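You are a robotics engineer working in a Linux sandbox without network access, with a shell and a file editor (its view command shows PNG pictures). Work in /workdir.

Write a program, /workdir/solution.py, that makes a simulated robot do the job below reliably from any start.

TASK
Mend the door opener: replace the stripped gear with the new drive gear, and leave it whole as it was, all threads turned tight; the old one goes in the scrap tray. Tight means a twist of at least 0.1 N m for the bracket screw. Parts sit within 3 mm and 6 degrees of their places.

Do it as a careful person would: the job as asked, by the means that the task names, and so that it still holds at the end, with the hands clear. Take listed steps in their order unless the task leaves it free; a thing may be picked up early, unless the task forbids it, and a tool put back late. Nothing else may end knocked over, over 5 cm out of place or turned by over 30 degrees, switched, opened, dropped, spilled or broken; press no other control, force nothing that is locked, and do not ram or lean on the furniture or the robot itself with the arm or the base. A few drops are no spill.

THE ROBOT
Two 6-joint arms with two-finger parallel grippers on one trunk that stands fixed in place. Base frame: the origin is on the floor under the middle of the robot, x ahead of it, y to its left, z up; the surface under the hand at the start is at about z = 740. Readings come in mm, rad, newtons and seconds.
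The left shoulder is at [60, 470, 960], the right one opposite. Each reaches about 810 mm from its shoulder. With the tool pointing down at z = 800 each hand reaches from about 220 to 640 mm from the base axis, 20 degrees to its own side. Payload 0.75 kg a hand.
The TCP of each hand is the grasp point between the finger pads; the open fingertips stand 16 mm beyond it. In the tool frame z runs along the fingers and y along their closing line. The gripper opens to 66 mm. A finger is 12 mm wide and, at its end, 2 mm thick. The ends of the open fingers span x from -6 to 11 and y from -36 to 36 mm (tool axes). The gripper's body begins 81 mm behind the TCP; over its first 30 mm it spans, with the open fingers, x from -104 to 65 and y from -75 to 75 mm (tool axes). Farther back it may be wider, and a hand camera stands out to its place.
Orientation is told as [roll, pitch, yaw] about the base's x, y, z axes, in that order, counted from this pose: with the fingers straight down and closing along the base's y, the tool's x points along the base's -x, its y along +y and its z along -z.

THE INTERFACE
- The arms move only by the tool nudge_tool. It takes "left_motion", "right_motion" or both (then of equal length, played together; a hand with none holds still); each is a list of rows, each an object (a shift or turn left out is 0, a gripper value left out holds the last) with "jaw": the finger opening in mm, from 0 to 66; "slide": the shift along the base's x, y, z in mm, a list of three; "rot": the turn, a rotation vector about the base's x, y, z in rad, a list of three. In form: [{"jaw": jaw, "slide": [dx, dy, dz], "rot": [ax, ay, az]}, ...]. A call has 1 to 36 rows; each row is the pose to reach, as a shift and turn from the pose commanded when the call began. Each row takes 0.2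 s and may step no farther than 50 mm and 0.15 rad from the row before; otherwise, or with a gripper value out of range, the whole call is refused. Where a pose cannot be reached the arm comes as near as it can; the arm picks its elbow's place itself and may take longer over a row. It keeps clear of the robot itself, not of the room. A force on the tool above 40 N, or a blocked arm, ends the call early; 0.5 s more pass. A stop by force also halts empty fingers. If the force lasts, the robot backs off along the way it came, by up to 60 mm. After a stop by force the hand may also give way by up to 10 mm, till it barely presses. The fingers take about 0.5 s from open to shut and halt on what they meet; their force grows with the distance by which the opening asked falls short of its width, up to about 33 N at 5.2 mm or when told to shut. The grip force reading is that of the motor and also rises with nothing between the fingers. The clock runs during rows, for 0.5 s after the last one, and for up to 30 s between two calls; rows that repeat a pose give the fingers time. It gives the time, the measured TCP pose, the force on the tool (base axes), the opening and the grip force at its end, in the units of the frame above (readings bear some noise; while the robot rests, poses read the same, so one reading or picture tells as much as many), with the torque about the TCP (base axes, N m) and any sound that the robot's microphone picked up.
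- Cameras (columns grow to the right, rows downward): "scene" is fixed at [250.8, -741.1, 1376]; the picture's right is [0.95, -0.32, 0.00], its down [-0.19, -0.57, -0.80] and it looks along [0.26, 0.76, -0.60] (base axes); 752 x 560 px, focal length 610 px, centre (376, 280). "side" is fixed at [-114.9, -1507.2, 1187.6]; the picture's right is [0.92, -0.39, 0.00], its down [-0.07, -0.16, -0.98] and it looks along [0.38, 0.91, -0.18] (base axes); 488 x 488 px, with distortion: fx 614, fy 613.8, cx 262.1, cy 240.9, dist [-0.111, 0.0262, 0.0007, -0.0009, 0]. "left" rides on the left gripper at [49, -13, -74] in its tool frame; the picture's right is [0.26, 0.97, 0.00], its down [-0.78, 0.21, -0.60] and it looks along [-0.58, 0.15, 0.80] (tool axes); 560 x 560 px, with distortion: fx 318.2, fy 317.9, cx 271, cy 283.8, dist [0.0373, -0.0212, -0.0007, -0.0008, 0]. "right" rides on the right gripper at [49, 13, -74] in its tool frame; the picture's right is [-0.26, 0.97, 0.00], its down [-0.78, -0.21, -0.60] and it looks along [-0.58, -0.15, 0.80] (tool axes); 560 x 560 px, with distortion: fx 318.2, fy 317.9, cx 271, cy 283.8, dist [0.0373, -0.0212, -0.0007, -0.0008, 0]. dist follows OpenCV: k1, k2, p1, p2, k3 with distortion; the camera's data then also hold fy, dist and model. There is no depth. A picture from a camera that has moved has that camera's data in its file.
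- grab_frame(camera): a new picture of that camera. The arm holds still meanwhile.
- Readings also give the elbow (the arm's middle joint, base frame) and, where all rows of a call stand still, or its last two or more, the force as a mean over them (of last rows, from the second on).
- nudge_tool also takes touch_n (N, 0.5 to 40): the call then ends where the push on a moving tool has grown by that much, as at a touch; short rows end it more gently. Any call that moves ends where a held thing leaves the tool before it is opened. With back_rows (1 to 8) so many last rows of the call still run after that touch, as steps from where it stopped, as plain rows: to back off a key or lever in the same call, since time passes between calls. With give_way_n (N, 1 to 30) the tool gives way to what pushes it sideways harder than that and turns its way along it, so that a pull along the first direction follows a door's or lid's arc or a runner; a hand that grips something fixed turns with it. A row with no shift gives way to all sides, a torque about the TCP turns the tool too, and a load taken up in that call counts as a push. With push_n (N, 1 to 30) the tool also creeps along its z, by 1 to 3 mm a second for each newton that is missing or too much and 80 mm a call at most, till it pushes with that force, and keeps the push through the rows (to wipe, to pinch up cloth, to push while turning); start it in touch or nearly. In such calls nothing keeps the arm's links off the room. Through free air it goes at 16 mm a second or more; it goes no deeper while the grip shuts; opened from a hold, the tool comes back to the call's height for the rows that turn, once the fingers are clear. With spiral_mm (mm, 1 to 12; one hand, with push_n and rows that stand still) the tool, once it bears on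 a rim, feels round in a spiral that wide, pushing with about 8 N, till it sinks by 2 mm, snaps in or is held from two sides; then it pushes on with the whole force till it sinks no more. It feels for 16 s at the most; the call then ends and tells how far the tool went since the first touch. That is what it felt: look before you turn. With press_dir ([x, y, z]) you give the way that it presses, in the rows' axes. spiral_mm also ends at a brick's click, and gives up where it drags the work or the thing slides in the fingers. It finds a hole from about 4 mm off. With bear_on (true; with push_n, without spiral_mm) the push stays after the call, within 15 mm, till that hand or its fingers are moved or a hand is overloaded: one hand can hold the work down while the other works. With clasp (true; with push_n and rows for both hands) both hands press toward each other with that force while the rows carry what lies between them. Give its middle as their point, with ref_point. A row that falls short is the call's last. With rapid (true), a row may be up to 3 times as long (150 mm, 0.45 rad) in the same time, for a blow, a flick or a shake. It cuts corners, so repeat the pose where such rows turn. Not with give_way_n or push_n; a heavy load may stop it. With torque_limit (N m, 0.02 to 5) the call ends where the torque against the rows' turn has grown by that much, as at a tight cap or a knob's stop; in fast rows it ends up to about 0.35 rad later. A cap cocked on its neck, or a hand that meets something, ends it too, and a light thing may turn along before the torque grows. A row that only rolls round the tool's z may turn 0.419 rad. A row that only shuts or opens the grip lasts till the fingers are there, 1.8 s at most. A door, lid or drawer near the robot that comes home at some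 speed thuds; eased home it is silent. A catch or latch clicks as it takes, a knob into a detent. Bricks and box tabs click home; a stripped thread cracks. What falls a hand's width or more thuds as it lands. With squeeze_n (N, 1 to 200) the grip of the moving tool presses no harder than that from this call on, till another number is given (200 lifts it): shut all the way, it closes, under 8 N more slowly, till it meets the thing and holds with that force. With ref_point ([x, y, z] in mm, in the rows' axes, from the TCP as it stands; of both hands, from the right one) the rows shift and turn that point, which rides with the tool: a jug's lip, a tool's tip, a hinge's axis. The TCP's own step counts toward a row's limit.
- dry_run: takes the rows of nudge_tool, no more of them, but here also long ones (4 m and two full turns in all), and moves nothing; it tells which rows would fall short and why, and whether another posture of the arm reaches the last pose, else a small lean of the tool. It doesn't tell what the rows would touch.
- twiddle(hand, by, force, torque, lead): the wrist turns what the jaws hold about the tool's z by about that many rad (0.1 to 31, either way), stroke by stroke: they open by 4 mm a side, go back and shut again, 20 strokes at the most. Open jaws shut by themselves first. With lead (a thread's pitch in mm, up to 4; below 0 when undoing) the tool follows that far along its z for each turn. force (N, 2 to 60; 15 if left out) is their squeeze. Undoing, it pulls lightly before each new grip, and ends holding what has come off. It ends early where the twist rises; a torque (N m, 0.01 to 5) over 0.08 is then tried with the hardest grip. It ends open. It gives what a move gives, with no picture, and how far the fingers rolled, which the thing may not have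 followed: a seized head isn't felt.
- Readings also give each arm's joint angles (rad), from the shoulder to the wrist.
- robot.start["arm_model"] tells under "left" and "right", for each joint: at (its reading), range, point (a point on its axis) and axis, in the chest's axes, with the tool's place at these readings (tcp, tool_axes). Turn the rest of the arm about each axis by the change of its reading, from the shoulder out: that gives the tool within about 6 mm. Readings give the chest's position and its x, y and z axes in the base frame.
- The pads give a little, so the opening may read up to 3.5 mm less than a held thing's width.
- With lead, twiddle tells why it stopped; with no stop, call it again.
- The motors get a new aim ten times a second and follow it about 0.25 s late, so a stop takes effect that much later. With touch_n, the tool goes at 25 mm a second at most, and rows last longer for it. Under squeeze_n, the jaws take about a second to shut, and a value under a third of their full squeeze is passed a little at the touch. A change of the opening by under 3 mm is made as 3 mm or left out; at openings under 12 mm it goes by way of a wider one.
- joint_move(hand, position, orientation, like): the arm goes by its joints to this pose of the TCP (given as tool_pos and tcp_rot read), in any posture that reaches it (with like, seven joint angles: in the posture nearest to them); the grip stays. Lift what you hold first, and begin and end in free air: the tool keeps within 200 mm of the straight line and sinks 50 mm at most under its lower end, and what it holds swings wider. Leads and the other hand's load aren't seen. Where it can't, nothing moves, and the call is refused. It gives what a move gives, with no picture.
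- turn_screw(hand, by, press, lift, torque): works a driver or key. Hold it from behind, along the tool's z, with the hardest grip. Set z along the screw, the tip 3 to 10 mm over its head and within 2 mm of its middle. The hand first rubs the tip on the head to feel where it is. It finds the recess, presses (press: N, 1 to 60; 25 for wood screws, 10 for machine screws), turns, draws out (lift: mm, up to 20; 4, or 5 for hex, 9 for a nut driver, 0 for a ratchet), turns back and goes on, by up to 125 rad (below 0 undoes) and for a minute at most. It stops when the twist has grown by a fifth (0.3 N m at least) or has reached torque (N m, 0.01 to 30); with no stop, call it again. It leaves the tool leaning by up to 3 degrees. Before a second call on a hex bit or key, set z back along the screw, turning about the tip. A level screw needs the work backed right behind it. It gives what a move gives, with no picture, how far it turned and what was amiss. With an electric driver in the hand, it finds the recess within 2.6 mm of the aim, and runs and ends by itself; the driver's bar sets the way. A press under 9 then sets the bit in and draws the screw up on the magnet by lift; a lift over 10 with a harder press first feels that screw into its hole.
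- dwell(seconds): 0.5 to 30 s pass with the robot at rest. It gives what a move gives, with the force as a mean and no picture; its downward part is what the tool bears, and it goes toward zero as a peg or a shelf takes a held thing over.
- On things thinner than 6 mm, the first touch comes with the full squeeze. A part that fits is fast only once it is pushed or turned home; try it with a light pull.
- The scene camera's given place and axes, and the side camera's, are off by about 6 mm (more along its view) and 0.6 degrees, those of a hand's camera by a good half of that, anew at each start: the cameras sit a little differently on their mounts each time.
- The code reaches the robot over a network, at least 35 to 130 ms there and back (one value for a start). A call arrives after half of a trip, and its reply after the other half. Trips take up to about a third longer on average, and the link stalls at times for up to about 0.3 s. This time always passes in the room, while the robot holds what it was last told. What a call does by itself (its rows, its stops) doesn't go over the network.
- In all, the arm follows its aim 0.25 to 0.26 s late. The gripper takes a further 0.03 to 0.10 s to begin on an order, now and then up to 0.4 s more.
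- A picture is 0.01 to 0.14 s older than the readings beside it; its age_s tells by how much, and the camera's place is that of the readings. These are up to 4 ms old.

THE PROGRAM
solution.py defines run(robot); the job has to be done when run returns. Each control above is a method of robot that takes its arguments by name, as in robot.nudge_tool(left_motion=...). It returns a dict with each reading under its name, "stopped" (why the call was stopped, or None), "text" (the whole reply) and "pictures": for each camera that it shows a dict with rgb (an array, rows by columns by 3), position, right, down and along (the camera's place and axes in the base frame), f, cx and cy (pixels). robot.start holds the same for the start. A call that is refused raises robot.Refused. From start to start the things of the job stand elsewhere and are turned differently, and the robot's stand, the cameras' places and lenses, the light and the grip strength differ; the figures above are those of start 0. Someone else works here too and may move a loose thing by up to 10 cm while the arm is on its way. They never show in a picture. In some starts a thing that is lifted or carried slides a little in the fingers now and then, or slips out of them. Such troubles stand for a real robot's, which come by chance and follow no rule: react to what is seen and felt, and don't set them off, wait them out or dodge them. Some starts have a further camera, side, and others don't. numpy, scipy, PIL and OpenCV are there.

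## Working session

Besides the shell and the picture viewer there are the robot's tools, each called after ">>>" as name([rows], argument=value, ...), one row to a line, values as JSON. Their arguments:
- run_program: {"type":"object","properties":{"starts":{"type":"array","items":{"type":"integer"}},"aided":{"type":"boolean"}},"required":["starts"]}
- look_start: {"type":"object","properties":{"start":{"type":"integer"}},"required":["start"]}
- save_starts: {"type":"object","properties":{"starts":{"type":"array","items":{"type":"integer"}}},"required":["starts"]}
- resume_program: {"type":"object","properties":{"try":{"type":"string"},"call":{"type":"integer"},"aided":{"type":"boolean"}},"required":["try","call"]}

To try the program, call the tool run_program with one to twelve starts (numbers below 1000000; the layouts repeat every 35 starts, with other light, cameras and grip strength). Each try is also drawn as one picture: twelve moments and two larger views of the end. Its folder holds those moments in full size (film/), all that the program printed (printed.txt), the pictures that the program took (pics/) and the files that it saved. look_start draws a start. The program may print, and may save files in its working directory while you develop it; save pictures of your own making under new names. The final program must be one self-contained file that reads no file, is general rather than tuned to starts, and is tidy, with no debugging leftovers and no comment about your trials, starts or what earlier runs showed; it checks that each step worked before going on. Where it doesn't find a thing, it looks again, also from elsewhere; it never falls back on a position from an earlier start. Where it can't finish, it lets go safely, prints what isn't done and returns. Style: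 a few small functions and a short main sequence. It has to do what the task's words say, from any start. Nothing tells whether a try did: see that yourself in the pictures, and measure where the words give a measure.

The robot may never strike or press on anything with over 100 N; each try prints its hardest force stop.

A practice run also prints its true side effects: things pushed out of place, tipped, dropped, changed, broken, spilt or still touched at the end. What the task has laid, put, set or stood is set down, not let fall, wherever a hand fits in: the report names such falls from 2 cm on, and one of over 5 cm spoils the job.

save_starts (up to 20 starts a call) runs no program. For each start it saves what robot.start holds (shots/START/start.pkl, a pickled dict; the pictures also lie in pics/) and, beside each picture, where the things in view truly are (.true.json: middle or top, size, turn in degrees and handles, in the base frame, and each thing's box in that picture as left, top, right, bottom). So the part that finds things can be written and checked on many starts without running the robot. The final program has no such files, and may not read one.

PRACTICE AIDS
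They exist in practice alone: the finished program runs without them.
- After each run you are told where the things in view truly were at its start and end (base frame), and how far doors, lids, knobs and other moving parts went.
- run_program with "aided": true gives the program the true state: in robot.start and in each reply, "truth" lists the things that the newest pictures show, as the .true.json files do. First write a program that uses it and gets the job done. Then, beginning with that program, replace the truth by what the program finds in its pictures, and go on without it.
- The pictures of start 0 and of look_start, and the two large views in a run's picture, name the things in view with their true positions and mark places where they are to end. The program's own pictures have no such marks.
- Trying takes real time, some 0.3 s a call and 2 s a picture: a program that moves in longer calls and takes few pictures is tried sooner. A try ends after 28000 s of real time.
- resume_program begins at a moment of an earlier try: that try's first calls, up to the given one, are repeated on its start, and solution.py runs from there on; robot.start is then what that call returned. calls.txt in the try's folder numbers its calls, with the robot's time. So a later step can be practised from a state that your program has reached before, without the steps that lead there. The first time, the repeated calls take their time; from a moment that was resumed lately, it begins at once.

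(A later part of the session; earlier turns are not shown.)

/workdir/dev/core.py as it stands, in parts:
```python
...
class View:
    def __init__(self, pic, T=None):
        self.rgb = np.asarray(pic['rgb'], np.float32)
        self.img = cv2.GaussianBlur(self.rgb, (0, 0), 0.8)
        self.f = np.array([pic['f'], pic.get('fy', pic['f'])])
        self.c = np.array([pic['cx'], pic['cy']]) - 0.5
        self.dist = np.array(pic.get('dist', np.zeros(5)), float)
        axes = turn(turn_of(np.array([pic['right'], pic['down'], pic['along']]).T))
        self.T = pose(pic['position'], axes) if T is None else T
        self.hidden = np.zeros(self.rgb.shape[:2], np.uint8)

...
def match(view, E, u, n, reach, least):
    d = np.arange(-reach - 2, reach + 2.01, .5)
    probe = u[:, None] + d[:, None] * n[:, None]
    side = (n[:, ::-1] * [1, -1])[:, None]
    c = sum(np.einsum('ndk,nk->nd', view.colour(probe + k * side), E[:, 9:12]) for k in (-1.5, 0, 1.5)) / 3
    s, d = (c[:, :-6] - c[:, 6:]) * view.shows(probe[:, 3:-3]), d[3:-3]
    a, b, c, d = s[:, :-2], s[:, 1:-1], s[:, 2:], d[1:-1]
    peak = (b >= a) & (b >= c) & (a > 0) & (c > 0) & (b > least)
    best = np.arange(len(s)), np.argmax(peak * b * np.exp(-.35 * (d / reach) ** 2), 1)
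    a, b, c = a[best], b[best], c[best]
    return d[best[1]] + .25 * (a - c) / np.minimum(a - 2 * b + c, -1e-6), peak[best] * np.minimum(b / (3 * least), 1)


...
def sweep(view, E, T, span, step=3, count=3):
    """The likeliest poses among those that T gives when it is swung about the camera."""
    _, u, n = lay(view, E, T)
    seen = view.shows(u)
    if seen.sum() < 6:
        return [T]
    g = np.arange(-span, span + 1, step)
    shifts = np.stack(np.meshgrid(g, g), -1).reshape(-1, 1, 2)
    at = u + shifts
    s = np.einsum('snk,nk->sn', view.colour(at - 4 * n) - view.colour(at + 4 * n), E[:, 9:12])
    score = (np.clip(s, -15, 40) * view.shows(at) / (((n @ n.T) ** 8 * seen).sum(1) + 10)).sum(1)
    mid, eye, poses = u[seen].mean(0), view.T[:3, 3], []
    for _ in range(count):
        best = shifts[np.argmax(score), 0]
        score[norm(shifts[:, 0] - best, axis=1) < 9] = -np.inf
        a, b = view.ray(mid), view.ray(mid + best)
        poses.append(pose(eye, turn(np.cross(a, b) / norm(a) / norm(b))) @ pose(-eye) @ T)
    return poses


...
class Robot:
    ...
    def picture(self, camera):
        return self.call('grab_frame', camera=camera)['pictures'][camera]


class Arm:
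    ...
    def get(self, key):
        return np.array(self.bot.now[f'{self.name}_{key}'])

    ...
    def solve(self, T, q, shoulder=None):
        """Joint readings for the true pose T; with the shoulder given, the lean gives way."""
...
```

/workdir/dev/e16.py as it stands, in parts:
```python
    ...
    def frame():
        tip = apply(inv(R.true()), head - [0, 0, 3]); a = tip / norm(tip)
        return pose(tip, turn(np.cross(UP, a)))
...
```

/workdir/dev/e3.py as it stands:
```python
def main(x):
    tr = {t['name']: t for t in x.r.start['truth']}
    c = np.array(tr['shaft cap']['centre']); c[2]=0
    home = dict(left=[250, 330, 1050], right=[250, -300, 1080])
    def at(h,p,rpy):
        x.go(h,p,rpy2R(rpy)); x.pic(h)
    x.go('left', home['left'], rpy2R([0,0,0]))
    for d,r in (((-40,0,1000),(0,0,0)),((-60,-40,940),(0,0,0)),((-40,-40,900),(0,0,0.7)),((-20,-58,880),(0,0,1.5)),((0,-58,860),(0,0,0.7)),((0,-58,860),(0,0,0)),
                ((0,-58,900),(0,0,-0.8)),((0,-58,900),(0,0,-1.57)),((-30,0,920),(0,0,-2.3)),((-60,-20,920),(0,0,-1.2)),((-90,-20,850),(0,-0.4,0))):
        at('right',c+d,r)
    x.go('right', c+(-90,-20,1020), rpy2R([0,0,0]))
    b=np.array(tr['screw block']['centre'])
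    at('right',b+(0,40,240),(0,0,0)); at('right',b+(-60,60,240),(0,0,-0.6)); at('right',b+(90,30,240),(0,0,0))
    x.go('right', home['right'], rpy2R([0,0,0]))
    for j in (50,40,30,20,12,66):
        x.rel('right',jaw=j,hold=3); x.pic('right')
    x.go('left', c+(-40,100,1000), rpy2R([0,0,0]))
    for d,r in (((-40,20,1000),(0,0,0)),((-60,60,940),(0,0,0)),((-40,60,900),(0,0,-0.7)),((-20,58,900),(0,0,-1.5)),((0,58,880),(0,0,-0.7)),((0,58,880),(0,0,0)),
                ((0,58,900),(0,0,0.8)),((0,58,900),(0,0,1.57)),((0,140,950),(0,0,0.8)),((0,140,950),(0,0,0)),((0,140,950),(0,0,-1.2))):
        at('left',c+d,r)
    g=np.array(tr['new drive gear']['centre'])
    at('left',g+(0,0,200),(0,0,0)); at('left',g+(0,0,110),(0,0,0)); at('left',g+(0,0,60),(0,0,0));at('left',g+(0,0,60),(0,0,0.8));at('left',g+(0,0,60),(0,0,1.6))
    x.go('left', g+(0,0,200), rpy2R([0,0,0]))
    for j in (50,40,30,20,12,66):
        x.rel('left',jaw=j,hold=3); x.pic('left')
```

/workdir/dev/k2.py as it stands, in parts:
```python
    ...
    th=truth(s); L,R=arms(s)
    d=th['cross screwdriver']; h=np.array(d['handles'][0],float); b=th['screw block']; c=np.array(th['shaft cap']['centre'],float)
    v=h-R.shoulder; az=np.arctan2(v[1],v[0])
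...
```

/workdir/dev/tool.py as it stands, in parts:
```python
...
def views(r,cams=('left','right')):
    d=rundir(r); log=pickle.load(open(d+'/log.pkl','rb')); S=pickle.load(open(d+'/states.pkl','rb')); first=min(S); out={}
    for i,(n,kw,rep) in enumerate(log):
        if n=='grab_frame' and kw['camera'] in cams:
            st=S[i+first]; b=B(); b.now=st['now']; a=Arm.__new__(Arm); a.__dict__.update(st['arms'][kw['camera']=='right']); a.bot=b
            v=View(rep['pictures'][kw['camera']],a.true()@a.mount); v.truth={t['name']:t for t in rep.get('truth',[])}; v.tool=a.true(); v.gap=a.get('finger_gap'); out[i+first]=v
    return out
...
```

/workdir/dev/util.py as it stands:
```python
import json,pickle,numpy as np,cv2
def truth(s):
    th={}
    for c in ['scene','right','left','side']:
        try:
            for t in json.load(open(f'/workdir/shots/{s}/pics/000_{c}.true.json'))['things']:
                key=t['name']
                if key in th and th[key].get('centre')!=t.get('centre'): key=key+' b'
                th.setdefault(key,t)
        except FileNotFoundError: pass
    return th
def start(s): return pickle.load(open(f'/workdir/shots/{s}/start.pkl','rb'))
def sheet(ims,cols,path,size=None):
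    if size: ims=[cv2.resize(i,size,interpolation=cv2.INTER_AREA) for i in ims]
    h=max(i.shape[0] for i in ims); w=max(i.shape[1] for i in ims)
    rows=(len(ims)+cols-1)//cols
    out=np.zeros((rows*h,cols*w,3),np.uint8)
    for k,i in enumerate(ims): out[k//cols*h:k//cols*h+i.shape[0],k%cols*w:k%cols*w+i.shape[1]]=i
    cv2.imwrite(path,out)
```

View /workdir/dev/a.png

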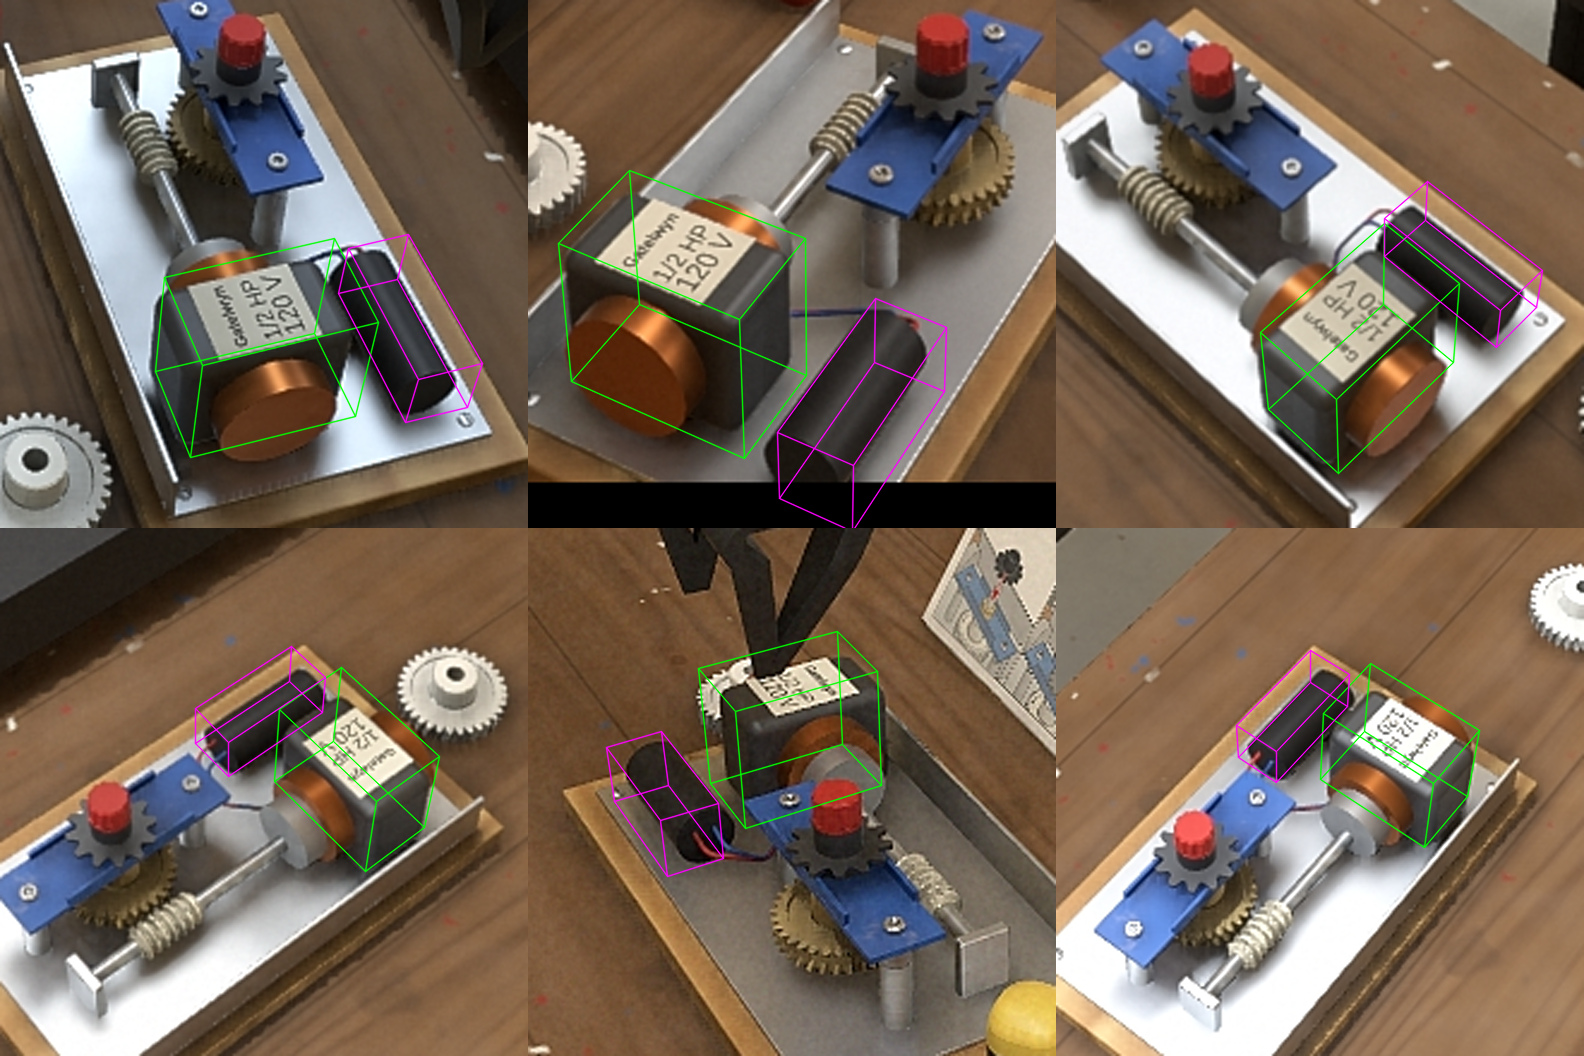

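```bash
mkdir -p /workdir/dev/p && cd /workdir/dev && cat > p/a_vision.py <<'E'
"""Replace the stripped drive gear of the door opener.

Lengths are in mm, angles in rad, poses are 4 x 4 matrices in the base frame.
"""
import copy

import cv2
import numpy as np
from numpy.linalg import inv, norm
from scipy.spatial.transform import Rotation

TABLE = 740.
UP = np.array([0., 0, 1])
DOWN = np.diag([-1., 1., -1.])


class Failed(Exception):
    """A step did not work."""


# ---------------------------------------------------------------- poses

def turn(v):
    return Rotation.from_rotvec(v).as_matrix()


def turn_of(R):
    return Rotation.from_matrix(R).as_rotvec()


def pose(p=(0, 0, 0), R=np.eye(3)):
    T = np.eye(4)
    T[:3, :3], T[:3, 3] = R, p
    return T


def apply(T, P):
    return np.asarray(P, float) @ T[:3, :3].T + T[:3, 3]


def gap_to(A, B):
    """The shift and turn that take pose A to pose B."""
    return np.r_[B[:3, 3] - A[:3, 3], turn_of(B[:3, :3] @ A[:3, :3].T)]


def moved(T, d):
    return pose(T[:3, 3] + d[:3], turn(d[3:]) @ T[:3, :3])


def raised(T, dz):
    return pose(UP * dz) @ T


def heading(v):
    return np.arctan2(v[1], v[0])


def level(p, yaw=0.):
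    return pose(p, turn(UP * yaw))


def pointing(yaw, tilt=0.):
    """Axes of a hand that points down, tilted toward the heading yaw."""
    return turn(UP * yaw) @ turn([0, -tilt, 0]) @ DOWN


def spread(*sigma):
    return np.diag(np.square(np.array(sigma, float)))


# ---------------------------------------------------------------- pictures

MAP = np.stack(np.meshgrid(np.arange(150, 800, 2.), np.arange(-700, 700, 2.)), -1)


class View:
    """A picture with the pose of its camera."""

    def __init__(self, picture, T=None):
        self.rgb = np.asarray(picture['rgb'], np.float32)
        self.img = cv2.GaussianBlur(self.rgb, (0, 0), .8)
        self.f = np.array([picture['f'], picture.get('fy', picture['f'])])
        self.c = np.array([picture['cx'], picture['cy']]) - .5
        self.dist = np.array(picture.get('dist', np.zeros(5)), float)
        axes = turn(turn_of(np.array([picture['right'], picture['down'], picture['along']]).T))
        self.T = pose(picture['position'], axes) if T is None else T
        self.hidden = np.zeros(self.rgb.shape[:2], np.uint8)

    def coarser(self, p, grain):
        """This view with pixels of at least grain mm at the point p."""
        size = min(round(len(self.rgb) * norm(p - self.T[:3, 3]) / self.f[0] / grain), len(self.rgb))
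        view, k = copy.copy(self), size / len(self.rgb)
        view.rgb, view.hidden = (cv2.resize(a, None, fx=k, fy=k, interpolation=cv2.INTER_AREA)
                                 for a in (self.rgb, self.hidden))
        view.img, view.f, view.c = cv2.GaussianBlur(view.rgb, (0, 0), 1.), self.f * k, (self.c + .5) * k - .5
        return view

    def project(self, P):
        q = (P - self.T[:3, 3]) @ self.T[:3, :3]
        x, y = np.moveaxis(q[..., :2] / np.maximum(q[..., 2:], 1.), -1, 0)
        k1, k2, p1, p2, _ = self.dist
        r = np.minimum(x * x + y * y, 2.)
        g = 1 + k1 * r + k2 * r * r
        return self.c + self.f * np.stack([x * g + 2 * p1 * x * y + p2 * (r + 2 * x * x),
                                           y * g + 2 * p2 * x * y + p1 * (r + 2 * y * y)], -1)

    def ray(self, u):
        K = np.array([[self.f[0], 0, self.c[0]], [0, self.f[1], self.c[1]], [0, 0, 1]])
        d = self.T[:3, :3] @ np.r_[cv2.undistortPoints(np.array([[u]], float), K, self.dist).ravel(), 1]
        return d / norm(d)

    def colour(self, u):
        m = np.asarray(u, np.float32)
        return cv2.remap(self.img, m[..., 0], m[..., 1], cv2.INTER_LINEAR, borderMode=cv2.BORDER_REPLICATE)

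    def shows(self, u):
        h, w = self.hidden.shape
        x, y = np.clip(u[..., 0], 0, w - 1).astype(int), np.clip(u[..., 1], 0, h - 1).astype(int)
        return (x > 2) & (x < w - 3) & (y > 2) & (y < h - 3) & (self.hidden[y, x] == 0)

    def hide(self, P):
        hull = cv2.convexHull(np.clip(self.project(P), -3000, 3000).astype(np.int32))
        cv2.fillConvexPoly(self.hidden, hull, 1)
        cv2.polylines(self.hidden, [hull], True, 1, 9)

    def plan(self, z):
        """Red, green and blue on the map's cells at the height z; zero where nothing is seen."""
        u = self.project(np.dstack([MAP, np.full(MAP.shape[:2], z)]))
        return np.moveaxis(self.colour(u) * self.shows(u)[..., None], -1, 0)

    def patches(self, colour, z, size, bridge=6):
        """Level poses of the patches of a colour that measure about size at the height z."""
        mask = cv2.morphologyEx(colour(*self.plan(z)).astype(np.uint8), cv2.MORPH_OPEN, np.ones((3, 3)))
        mask = cv2.morphologyEx(mask, cv2.MORPH_CLOSE, np.ones((bridge // 2, bridge // 2)))
        for contour in cv2.findContours(mask, cv2.RETR_EXTERNAL, cv2.CHAIN_APPROX_SIMPLE)[0]:
            middle, sides, angle = cv2.minAreaRect(MAP[contour[:, 0, 1], contour[:, 0, 0]].astype(np.float32))
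            ratio = np.sort(sides) / np.sort(size)
            if ratio.min() > .55 and ratio.max() < 1.9:
                yield level([*middle, z], np.radians(angle + 90 * (sides[0] > sides[1])))


def red(r, g, b):
    return r > 2.1 * g + 5


def blue(r, g, b):
    return b > 1.25 * r + 8


def yellow(r, g, b):
    return (g > .76 * r) & (b < .55 * g) & (r > 80)


def brown(r, g, b):
    return (r > 1.15 * g) & (r < 1.9 * g) & (g > 1.1 * b) & (r > 35)


def wood(r, g, b):
    return brown(r, g, b) & (g > 1.25 * np.median(g[brown(r, g, b)]))


def white(r, g, b):
    return (b > .55 * r) & (b > 1.7 * np.median(b[brown(r, g, b)]))


def grey(r, g, b):
    return (r < 1.25 * b) & (b < 1.25 * r) & ~white(r, g, b)


# ---------------------------------------------------------------- outlines
# One row for each sample of an edge: point, tangent, outward direction, the colour that the inside
# has more of, and the height of the wall below the edge.

BLUE, RED, WOOD, LIGHT = np.array([[-1, 0, 1], [1, -1, 0], [.8, .4, -.7], [.33, .33, .33]])
WHITE = np.array([0, .3, .7])


def line(a, b, out, cue, wall=0., step=5.):
    a, b = np.array(a, float), np.array(b, float)
    n = max(2, int(norm(b - a) / step))
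    return np.hstack([a + np.outer((np.arange(n) + .5) / n, b - a),
                      np.tile(np.r_[(b - a) / norm(b - a), out, cue, wall], (n, 1))])


def ring(r, z, cue, wall=0., n=24, at=(0, 0)):
    a = np.arange(n) * 2 * np.pi / n
    out = np.stack([np.cos(a), np.sin(a), 0 * a], 1)
    return np.hstack([out * r + [*at, z], np.cross(UP, out), out, np.tile(np.r_[cue, wall], (n, 1))])


def oblong(x, y, z, cue, wall=0., corner=0., step=5.):
    return np.vstack([line((s * x, corner - y, z), (s * x, y - corner, z), (s, 0, 0), cue, wall, step) for s in (-1, 1)]
                     + [line((corner - x, s * y, z), (x - corner, s * y, z), (0, s, 0), cue, wall, step) for s in (-1, 1)])


def placed(E, T):
    return np.hstack([apply(T, E[:, :3]), E[:, 3:6] @ T[:3, :3].T, E[:, 6:9] @ T[:3, :3].T, E[:, 9:]])


def lay(view, E, T):
    """The points of the outline E that bound it in this view, their pixels and outward normals."""
    P = E[:, :3].copy()
    P[:, 2] -= E[:, 12] * (np.sum((apply(inv(T), view.T[:3, 3]) - P) * E[:, 6:9], 1) > 0)
    u, along, out = (view.project(apply(T, P + d)) for d in (0, E[:, 3:6] * .1, E[:, 6:9] * .1))
    n = (along - u)[:, ::-1] * [1, -1]
    return P, u, n * (np.sign(np.sum(n * (out - u), 1)) / (norm(n, axis=1) + 1e-9))[:, None]


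def match(view, E, u, n, reach, least):
    """How far along its normal each sample meets a fitting edge, and how clear that is."""
    d = np.arange(-reach - 2, reach + 2.01, .5)
    probe = u[:, None] + d[:, None] * n[:, None]
    side = (n[:, ::-1] * [1, -1])[:, None]
    c = sum(np.einsum('ndk,nk->nd', view.colour(probe + k * side), E[:, 9:12]) for k in (-1.5, 0, 1.5)) / 3
    s = (c[:, :-6] - c[:, 6:]) * view.shows(probe[:, 3:-3])
    a, b, c, d = s[:, :-2], s[:, 1:-1], s[:, 2:], d[4:-4]
    peak = (b >= a) & (b >= c) & (a > 0) & (c > 0) & (b > least)
    best = np.arange(len(s)), np.argmax(peak * b * np.exp(-.35 * (d / reach) ** 2), 1)
    a, b, c = a[best], b[best], c[best]
    return d[best[1]] + .25 * (a - c) / np.minimum(a - 2 * b + c, -1e-6), peak[best] * np.minimum(b / (3 * least), 1)


def fit(view, E, expected, pivot, doubt, first=None, reaches=(10, 7, 5, 3, 2, 2), least=7):
    """Fit an outline's pose to a view. Gives the pose, the share that matches, and the doubt left."""
    T = expected if first is None else first
    local, prior = apply(inv(expected), pivot), inv(doubt)
    for reach in reaches:
        P, u, n = lay(view, E, T)
        seen = view.shows(u)
        if seen.sum() < max(6, .15 * len(E)):
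            return expected, 0., doubt
        P, u, n = P[seen], u[seen], n[seen]
        off, w = match(view, E[seen], u, n, reach, least)
        goal = u + off[:, None] * n
        for scale in (reach / 2, reach / 3, reach / 4):
            X, c = apply(T, P), apply(T, local)
            u = view.project(X)
            r = np.sum((goal - u) * n, 1)
            g = np.stack([np.sum((view.project(X + e * .1) - u) * n, 1) * 10 for e in np.eye(3)], 1)
            J, W = np.hstack([g, np.cross(X - c, g)]), .5 * w / (1 + (r / max(scale, .6)) ** 2) ** 2
            H = J.T @ (J * W[:, None]) + prior
            d = np.linalg.solve(H, J.T @ (W * r) - prior @ np.r_[c - pivot, gap_to(expected, T)[3:]])
            T = pose(c + d[:3], turn(d[3:])) @ pose(-c) @ T
    return T, np.average((w > 0) & (abs(r) < 1.2), weights=1 / (((n @ n.T) ** 8).sum(1) + 10)), inv(H)


def sweep(view, E, T, span, step=3, count=3):
    """The likeliest poses among those that T gives when it is swung about the camera."""
    _, u, n = lay(view, E, T)
    seen = view.shows(u)
    if seen.sum() < 6:
        return [T]
    g = np.arange(-span, span + 1, step)
    shifts = np.stack(np.meshgrid(g, g), -1).reshape(-1, 1, 2)
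    at = u + shifts
    s = np.einsum('snk,nk->sn', view.colour(at - 4 * n) - view.colour(at + 4 * n), E[:, 9:12])
    score = (np.clip(s, -15, 40) * view.shows(at) / (((n @ n.T) ** 8 * seen).sum(1) + 10)).sum(1)
    middle, eye, poses = u[seen].mean(0), view.T[:3, 3], []
    for _ in range(count):
        best = shifts[np.argmax(score), 0]
        score[norm(shifts[:, 0] - best, axis=1) < 9] = -np.inf
        poses.append(pose(eye, turn(np.cross(view.ray(middle), view.ray(middle + best)))) @ pose(-eye) @ T)
    return poses


def best_fit(fits):
    return max(fits, key=lambda f: f[1], default=(None, 0., None))


E
cat > p/b_things.py <<'E'
# ---------------------------------------------------------------- the things
# Each frame has its origin in the middle of the thing's underside; the opener's lies under its shaft.

PLATE = np.vstack([
    line((-60.3, -90, 18), (-60.3, 200, 18), (-1, 0, 0), BLUE, 2),
    line((-60, -90.1, 18), (105, -90.1, 18), (0, -1, 0), BLUE, 2, 4),
    line((-60, 200.9, 18), (105, 200.9, 18), (0, 1, 0), BLUE, 2, 4),
    line((105.1, -90, 48.7), (105.1, 120, 48.7), (1, 0, 0), BLUE),
    line((-75.5, -105, 13), (-75.5, 216, 13), (-1, 0, 0), WOOD, 0, 6),
    line((-75, -105.4, 13), (119, -105.4, 13), (0, -1, 0), WOOD, 0, 6),
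    line((-75, 216.3, 13), (119, 216.3, 13), (0, 1, 0), WOOD, 0, 6)])
BRACKET = oblong(20, 72, 3.5, BLUE, 3.5, step=2)
BRACKET = BRACKET[abs(BRACKET[:, 1]) > 43]
HEAD = ring(5.4, 0, -BLUE, n=16)


class Thing:
    """What a thing looks like, how it is held, and where it was last seen."""

    def __init__(self, name, edges, colour, size, face, grain=.1, bridge=6, seat=0., pinch=0., width=0.):
        self.name, self.edges, self.colour, self.size, self.face = name, edges, colour, size, face
        self.grain, self.bridge, self.seat, self.pinch, self.width = grain, bridge, seat, pinch, width
        self.round, self.T = size[0] == size[1], None

    def fit(self, view, T, doubt, reaches=(7, 5, 3, 2, 2)):
        return fit(view.coarser(T[:3, 3], self.grain), self.edges, T, T[:3, 3], doubt, reaches=reaches)

    def guesses(self, view, z):
        """Poses at the height z that the patches of the thing's colour suggest."""
        for T in view.patches(self.colour, z + self.face, self.size, self.bridge):
            T = raised(T, -self.face)
            yield from [level(T[:3, 3])] if self.round else [T, T @ level([0, 0, 0], np.pi)]


def make_things():
    gear = dict(size=(71, 71), face=12, grain=1.5, seat=34, pinch=21, width=28.4)
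    return dict(
        opener=Thing('opener', np.vstack([PLATE, placed(BRACKET, pose(UP * 72))]), blue, (40, 144), 77, bridge=70),
        cap=Thing('shaft cap', ring(11.45, 17, RED, 17), red, (25, 25), 12, .5, seat=102, pinch=11, width=22.4),
        sprocket=Thing('sprocket', ring(22.6, 3, BLUE, 3, 36), grey, (48, 48), 3, 2.2, seat=85, pinch=14, width=22.4),
        bracket=Thing('bracket', BRACKET, blue, (40, 144), 5, .4, 30, seat=72, pinch=7, width=39.8),
        old=Thing('stripped gear', np.vstack([ring(34, 13, WOOD, 13, 48)]), yellow, **gear),
        new=Thing('new gear', np.vstack([ring(34, 13, WHITE, 13, 48), ring(6.3, 30, -LIGHT, n=12)]), white, **gear),
        tray=Thing('scrap tray', oblong(55, 65, 28, RED, 0, 14), red, (110, 130), 22, 1),
        block=Thing('block', oblong(35, 81, 70, WOOD, 0, 3), wood, (70, 162), 70, 1))


E
cat > t1.py <<'E'
import sys,time
exec(open('p/a_vision.py').read()+open('p/b_things.py').read())
from util import start,truth,sheet
np.set_printoptions(precision=2,suppress=True,linewidth=200)
N=dict(opener='shaft cap',new='new drive gear',tray='scrap tray',block='screw block')
for s in range(35):
    th=truth(s); v=View(start(s)['pictures']['scene']); out=[]; t0=time.time()
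    for k,n in N.items():
        t=make_things()[k]; c=np.array(th[n]['centre'][:2])
        F=sorted([t.fit(v,T,spread(20,20,6,.015,.015,1e-3 if t.round else .1),(10,7,5,3,2,2)) for T in t.guesses(v,TABLE)],key=lambda f:-f[1])
        ok=[f for f in F if norm(f[0][:2,3]-c)<25]; bad=[f for f in F if norm(f[0][:2,3]-c)>=25]
        out.append('%s %s bad %.2f (%d)'%(k,'%.2f e%2.0f'%(ok[0][1],norm(ok[0][0][:2,3]-c)) if ok else '--------',bad[0][1] if bad else 0,len(F)))
    Y=[T[:2,3]-th['cross screwdriver']['handles'][0][:2] for T in v.patches(yellow,937,(34,34))]
    print(s,' | '.join(out),[y.round().tolist() for y in Y],'%.1f'%(time.time()-t0))
E
python3 t1.py
```

```text
0 opener 0.79 e14 bad 0.00 (2) | new -------- bad 0.49 (2) | tray 0.50 e 7 bad 0.00 (2) | block -------- bad 0.24 (2) [[6.0, 17.0], [-24.0, -53.0]] 0.2Traceback (most recent call last):
  File "/workdir/dev/t1.py", line 9, in <module>
    t=make_things()[k]; c=np.array(th[n]['centre'][:2])
                                   ~~^^^
KeyError: 'scrap tray'
```

```bash
cd /workdir/dev; sed -i "s/c=np.array(th\[n\]\['centre'\]\[:2\])/c=np.array(th.get(n,th.get(n+' inside',{'centre':[0,0]})).get('centre',th.get(n+' inside',{}).get('top'))[:2])/" t1.py; python3 t1.py
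```

```text
0 opener 0.79 e14 bad 0.00 (2) | new -------- bad 0.49 (2) | tray 0.50 e 7 bad 0.00 (2) | block -------- bad 0.24 (2) [[6.0, 17.0], [-24.0, -53.0]] 0.2
1 opener 0.88 e 6 bad 0.00 (2) | new 0.88 e 8 bad 0.44 (3) | tray 0.54 e 8 bad 0.00 (2) | block -------- bad 0.00 (0) [[1.0, 7.0]] 0.2
2 opener 0.94 e 7 bad 0.00 (2) | new 0.63 e 7 bad 0.00 (1) | tray 0.86 e16 bad 0.00 (2) | block 0.79 e 9 bad 0.39 (4) [] 0.2
3 opener 0.84 e10 bad 0.00 (2) | new 0.74 e15 bad 0.45 (3) | tray 0.76 e15 bad 0.00 (2) | block 0.92 e10 bad 0.17 (4) [[-9.0, 2.0]] 0.3
4 opener 0.89 e 1 bad 0.00 (2) | new 0.63 e 2 bad 0.33 (2) | tray 0.91 e 6 bad 0.00 (2) | block 0.93 e 3 bad 0.54 (10) [[4.0, -2.0]] 0.3
5 opener 0.85 e 5 bad 0.00 (2) | new 0.76 e 9 bad 0.36 (2) | tray 0.76 e 8 bad 0.00 (2) | block 0.82 e 4 bad 0.19 (6) [[6.0, 2.0]] 0.3
6 opener 0.88 e 5 bad 0.00 (2) | new 0.81 e 3 bad 0.30 (2) | tray -------- bad 0.60 (2) | block -------- bad 0.49 (6) [] 0.3
7 opener -------- bad 0.00 (0) | new -------- bad 0.79 (1) | tray 0.50 e 6 bad 0.00 (2) | block 0.86 e12 bad 0.54 (6) [[11.0, 12.0]] 0.2
8 opener 0.74 e13 bad 0.00 (2) | new 0.75 e18 bad 0.22 (2) | tray 0.76 e12 bad 0.00 (2) | block -------- bad 0.29 (2) [[-3.0, 12.0]] 0.2
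9 opener 0.91 e11 bad 0.00 (2) | new 0.71 e12 bad 0.44 (3) | tray 0.82 e20 bad 0.00 (2) | block 1.00 e15 bad 0.35 (4) [[-8.0, 14.0]] 0.3
10 opener 0.90 e 7 bad 0.00 (2) | new 0.67 e 7 bad 0.20 (2) | tray 0.64 e10 bad 0.00 (2) | block 0.69 e 9 bad 0.32 (4) [] 0.2
11 opener 0.85 e14 bad 0.00 (2) | new 0.87 e18 bad 0.36 (3) | tray 0.69 e13 bad 0.00 (2) | block 0.97 e14 bad 0.41 (6) [[11.0, -2.0]] 0.3
12 opener 0.91 e11 bad 0.00 (2) | new 0.69 e12 bad 0.35 (2) | tray 0.83 e16 bad 0.00 (2) | block 1.00 e13 bad 0.19 (4) [[33.0, 136.0], [-1.0, 13.0]] 0.2
13 opener 0.95 e 4 bad 0.00 (2) | new 0.71 e 7 bad 0.00 (1) | tray 0.56 e21 bad 0.00 (2) | block -------- bad 0.39 (4) [] 0.3
14 opener 0.85 e 8 bad 0.00 (2) | new 0.71 e12 bad 0.00 (1) | tray 0.65 e19 bad 0.00 (2) | block 1.00 e17 bad 0.30 (6) [[-4.0, 18.0]] 0.3
15 opener 0.64 e 1 bad 0.00 (2) | new 0.79 e 5 bad 0.35 (2) | tray -------- bad 0.00 (0) | block -------- bad 0.37 (2) [[14.0, -1.0]] 0.2
16 opener 0.95 e 9 bad 0.00 (2) | new 0.77 e11 bad 0.00 (1) | tray 0.89 e 9 bad 0.00 (2) | block -------- bad 0.35 (6) [] 0.3
17 opener 0.90 e 7 bad 0.00 (2) | new 0.72 e11 bad 0.00 (1) | tray -------- bad 0.46 (2) | block -------- bad 0.29 (6) [] 0.3
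18 opener 0.93 e 3 bad 0.00 (2) | new 0.67 e 7 bad 0.24 (2) | tray 0.60 e 8 bad 0.00 (2) | block -------- bad 0.52 (6) [[4.0, -25.0]] 0.3
19 opener 0.96 e 8 bad 0.00 (2) | new -------- bad 0.00 (0) | tray 0.61 e12 bad 0.00 (2) | block -------- bad 0.00 (0) [[-7.0, -3.0]] 0.2
20 opener 0.90 e14 bad 0.00 (2) | new 0.84 e20 bad 0.45 (3) | tray 0.75 e19 bad 0.00 (2) | block -------- bad 0.17 (2) [[13.0, -2.0]] 0.3
21 opener 0.84 e 6 bad 0.00 (2) | new 0.86 e 9 bad 0.50 (3) | tray 0.76 e 8 bad 0.00 (2) | block 0.96 e 5 bad 0.28 (4) [[-8.0, 2.0]] 0.3
22 opener 0.90 e 4 bad 0.00 (2) | new 0.74 e 6 bad 0.22 (2) | tray 0.38 e 9 bad 0.00 (2) | block -------- bad 0.00 (0) [[-1.0, 1.0]] 0.2
23 opener 0.92 e 4 bad 0.00 (2) | new -------- bad 0.00 (0) | tray 0.45 e 3 bad 0.00 (2) | block 0.92 e 5 bad 0.33 (4) [[0.0, 2.0]] 0.3
24 opener 0.76 e 5 bad 0.00 (2) | new 0.51 e22 bad 0.22 (2) | tray 0.77 e 8 bad 0.00 (2) | block -------- bad 0.42 (4) [[2.0, 4.0]] 0.3
25 opener 0.81 e 5 bad 0.14 (4) | new -------- bad 0.42 (2) | tray 0.50 e19 bad 0.00 (2) | block 0.78 e 7 bad 0.36 (4) [[2.0, -3.0], [-33.0, -68.0]] 0.4
26 opener 0.94 e 8 bad 0.00 (2) | new 0.74 e 8 bad 0.00 (1) | tray 0.59 e 9 bad 0.00 (2) | block -------- bad 0.37 (4) [] 0.3
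27 opener 0.86 e12 bad 0.00 (2) | new 0.75 e12 bad 0.32 (3) | tray 0.76 e12 bad 0.00 (2) | block 0.74 e 8 bad 0.00 (2) [[-3.0, 4.0]] 0.3
28 opener 0.90 e13 bad 0.00 (2) | new 0.73 e18 bad 0.39 (2) | tray 0.98 e17 bad 0.00 (2) | block -------- bad 0.12 (2) [] 0.3
29 opener 0.91 e 9 bad 0.00 (2) | new 0.86 e25 bad 0.36 (3) | tray 0.50 e 2 bad 0.00 (2) | block 0.88 e 7 bad 0.48 (4) [[1.0, 10.0]] 0.3
30 opener 0.80 e 7 bad 0.00 (2) | new 0.63 e 8 bad 0.00 (1) | tray 0.46 e14 bad 0.00 (2) | block -------- bad 0.00 (0) [] 0.2
31 opener 0.91 e 6 bad 0.00 (2) | new 0.72 e 5 bad 0.34 (2) | tray 0.49 e18 bad 0.00 (2) | block 1.00 e 9 bad 0.41 (6) [[-8.0, -25.0]] 0.3
32 opener 0.78 e 7 bad 0.00 (2) | new 0.92 e 4 bad 0.30 (2) | tray 0.76 e 4 bad 0.00 (2) | block -------- bad 0.39 (2) [[2.0, 6.0]] 0.3
33 opener 0.93 e10 bad 0.16 (4) | new 0.72 e15 bad 0.30 (2) | tray -------- bad 0.17 (2) | block -------- bad 0.10 (2) [] 0.4
34 opener 0.88 e 1 bad 0.00 (2) | new 0.65 e 1 bad 0.21 (2) | tray 0.54 e 8 bad 0.00 (2) | block 0.83 e10 bad 0.77 (8) [] 0.3
```

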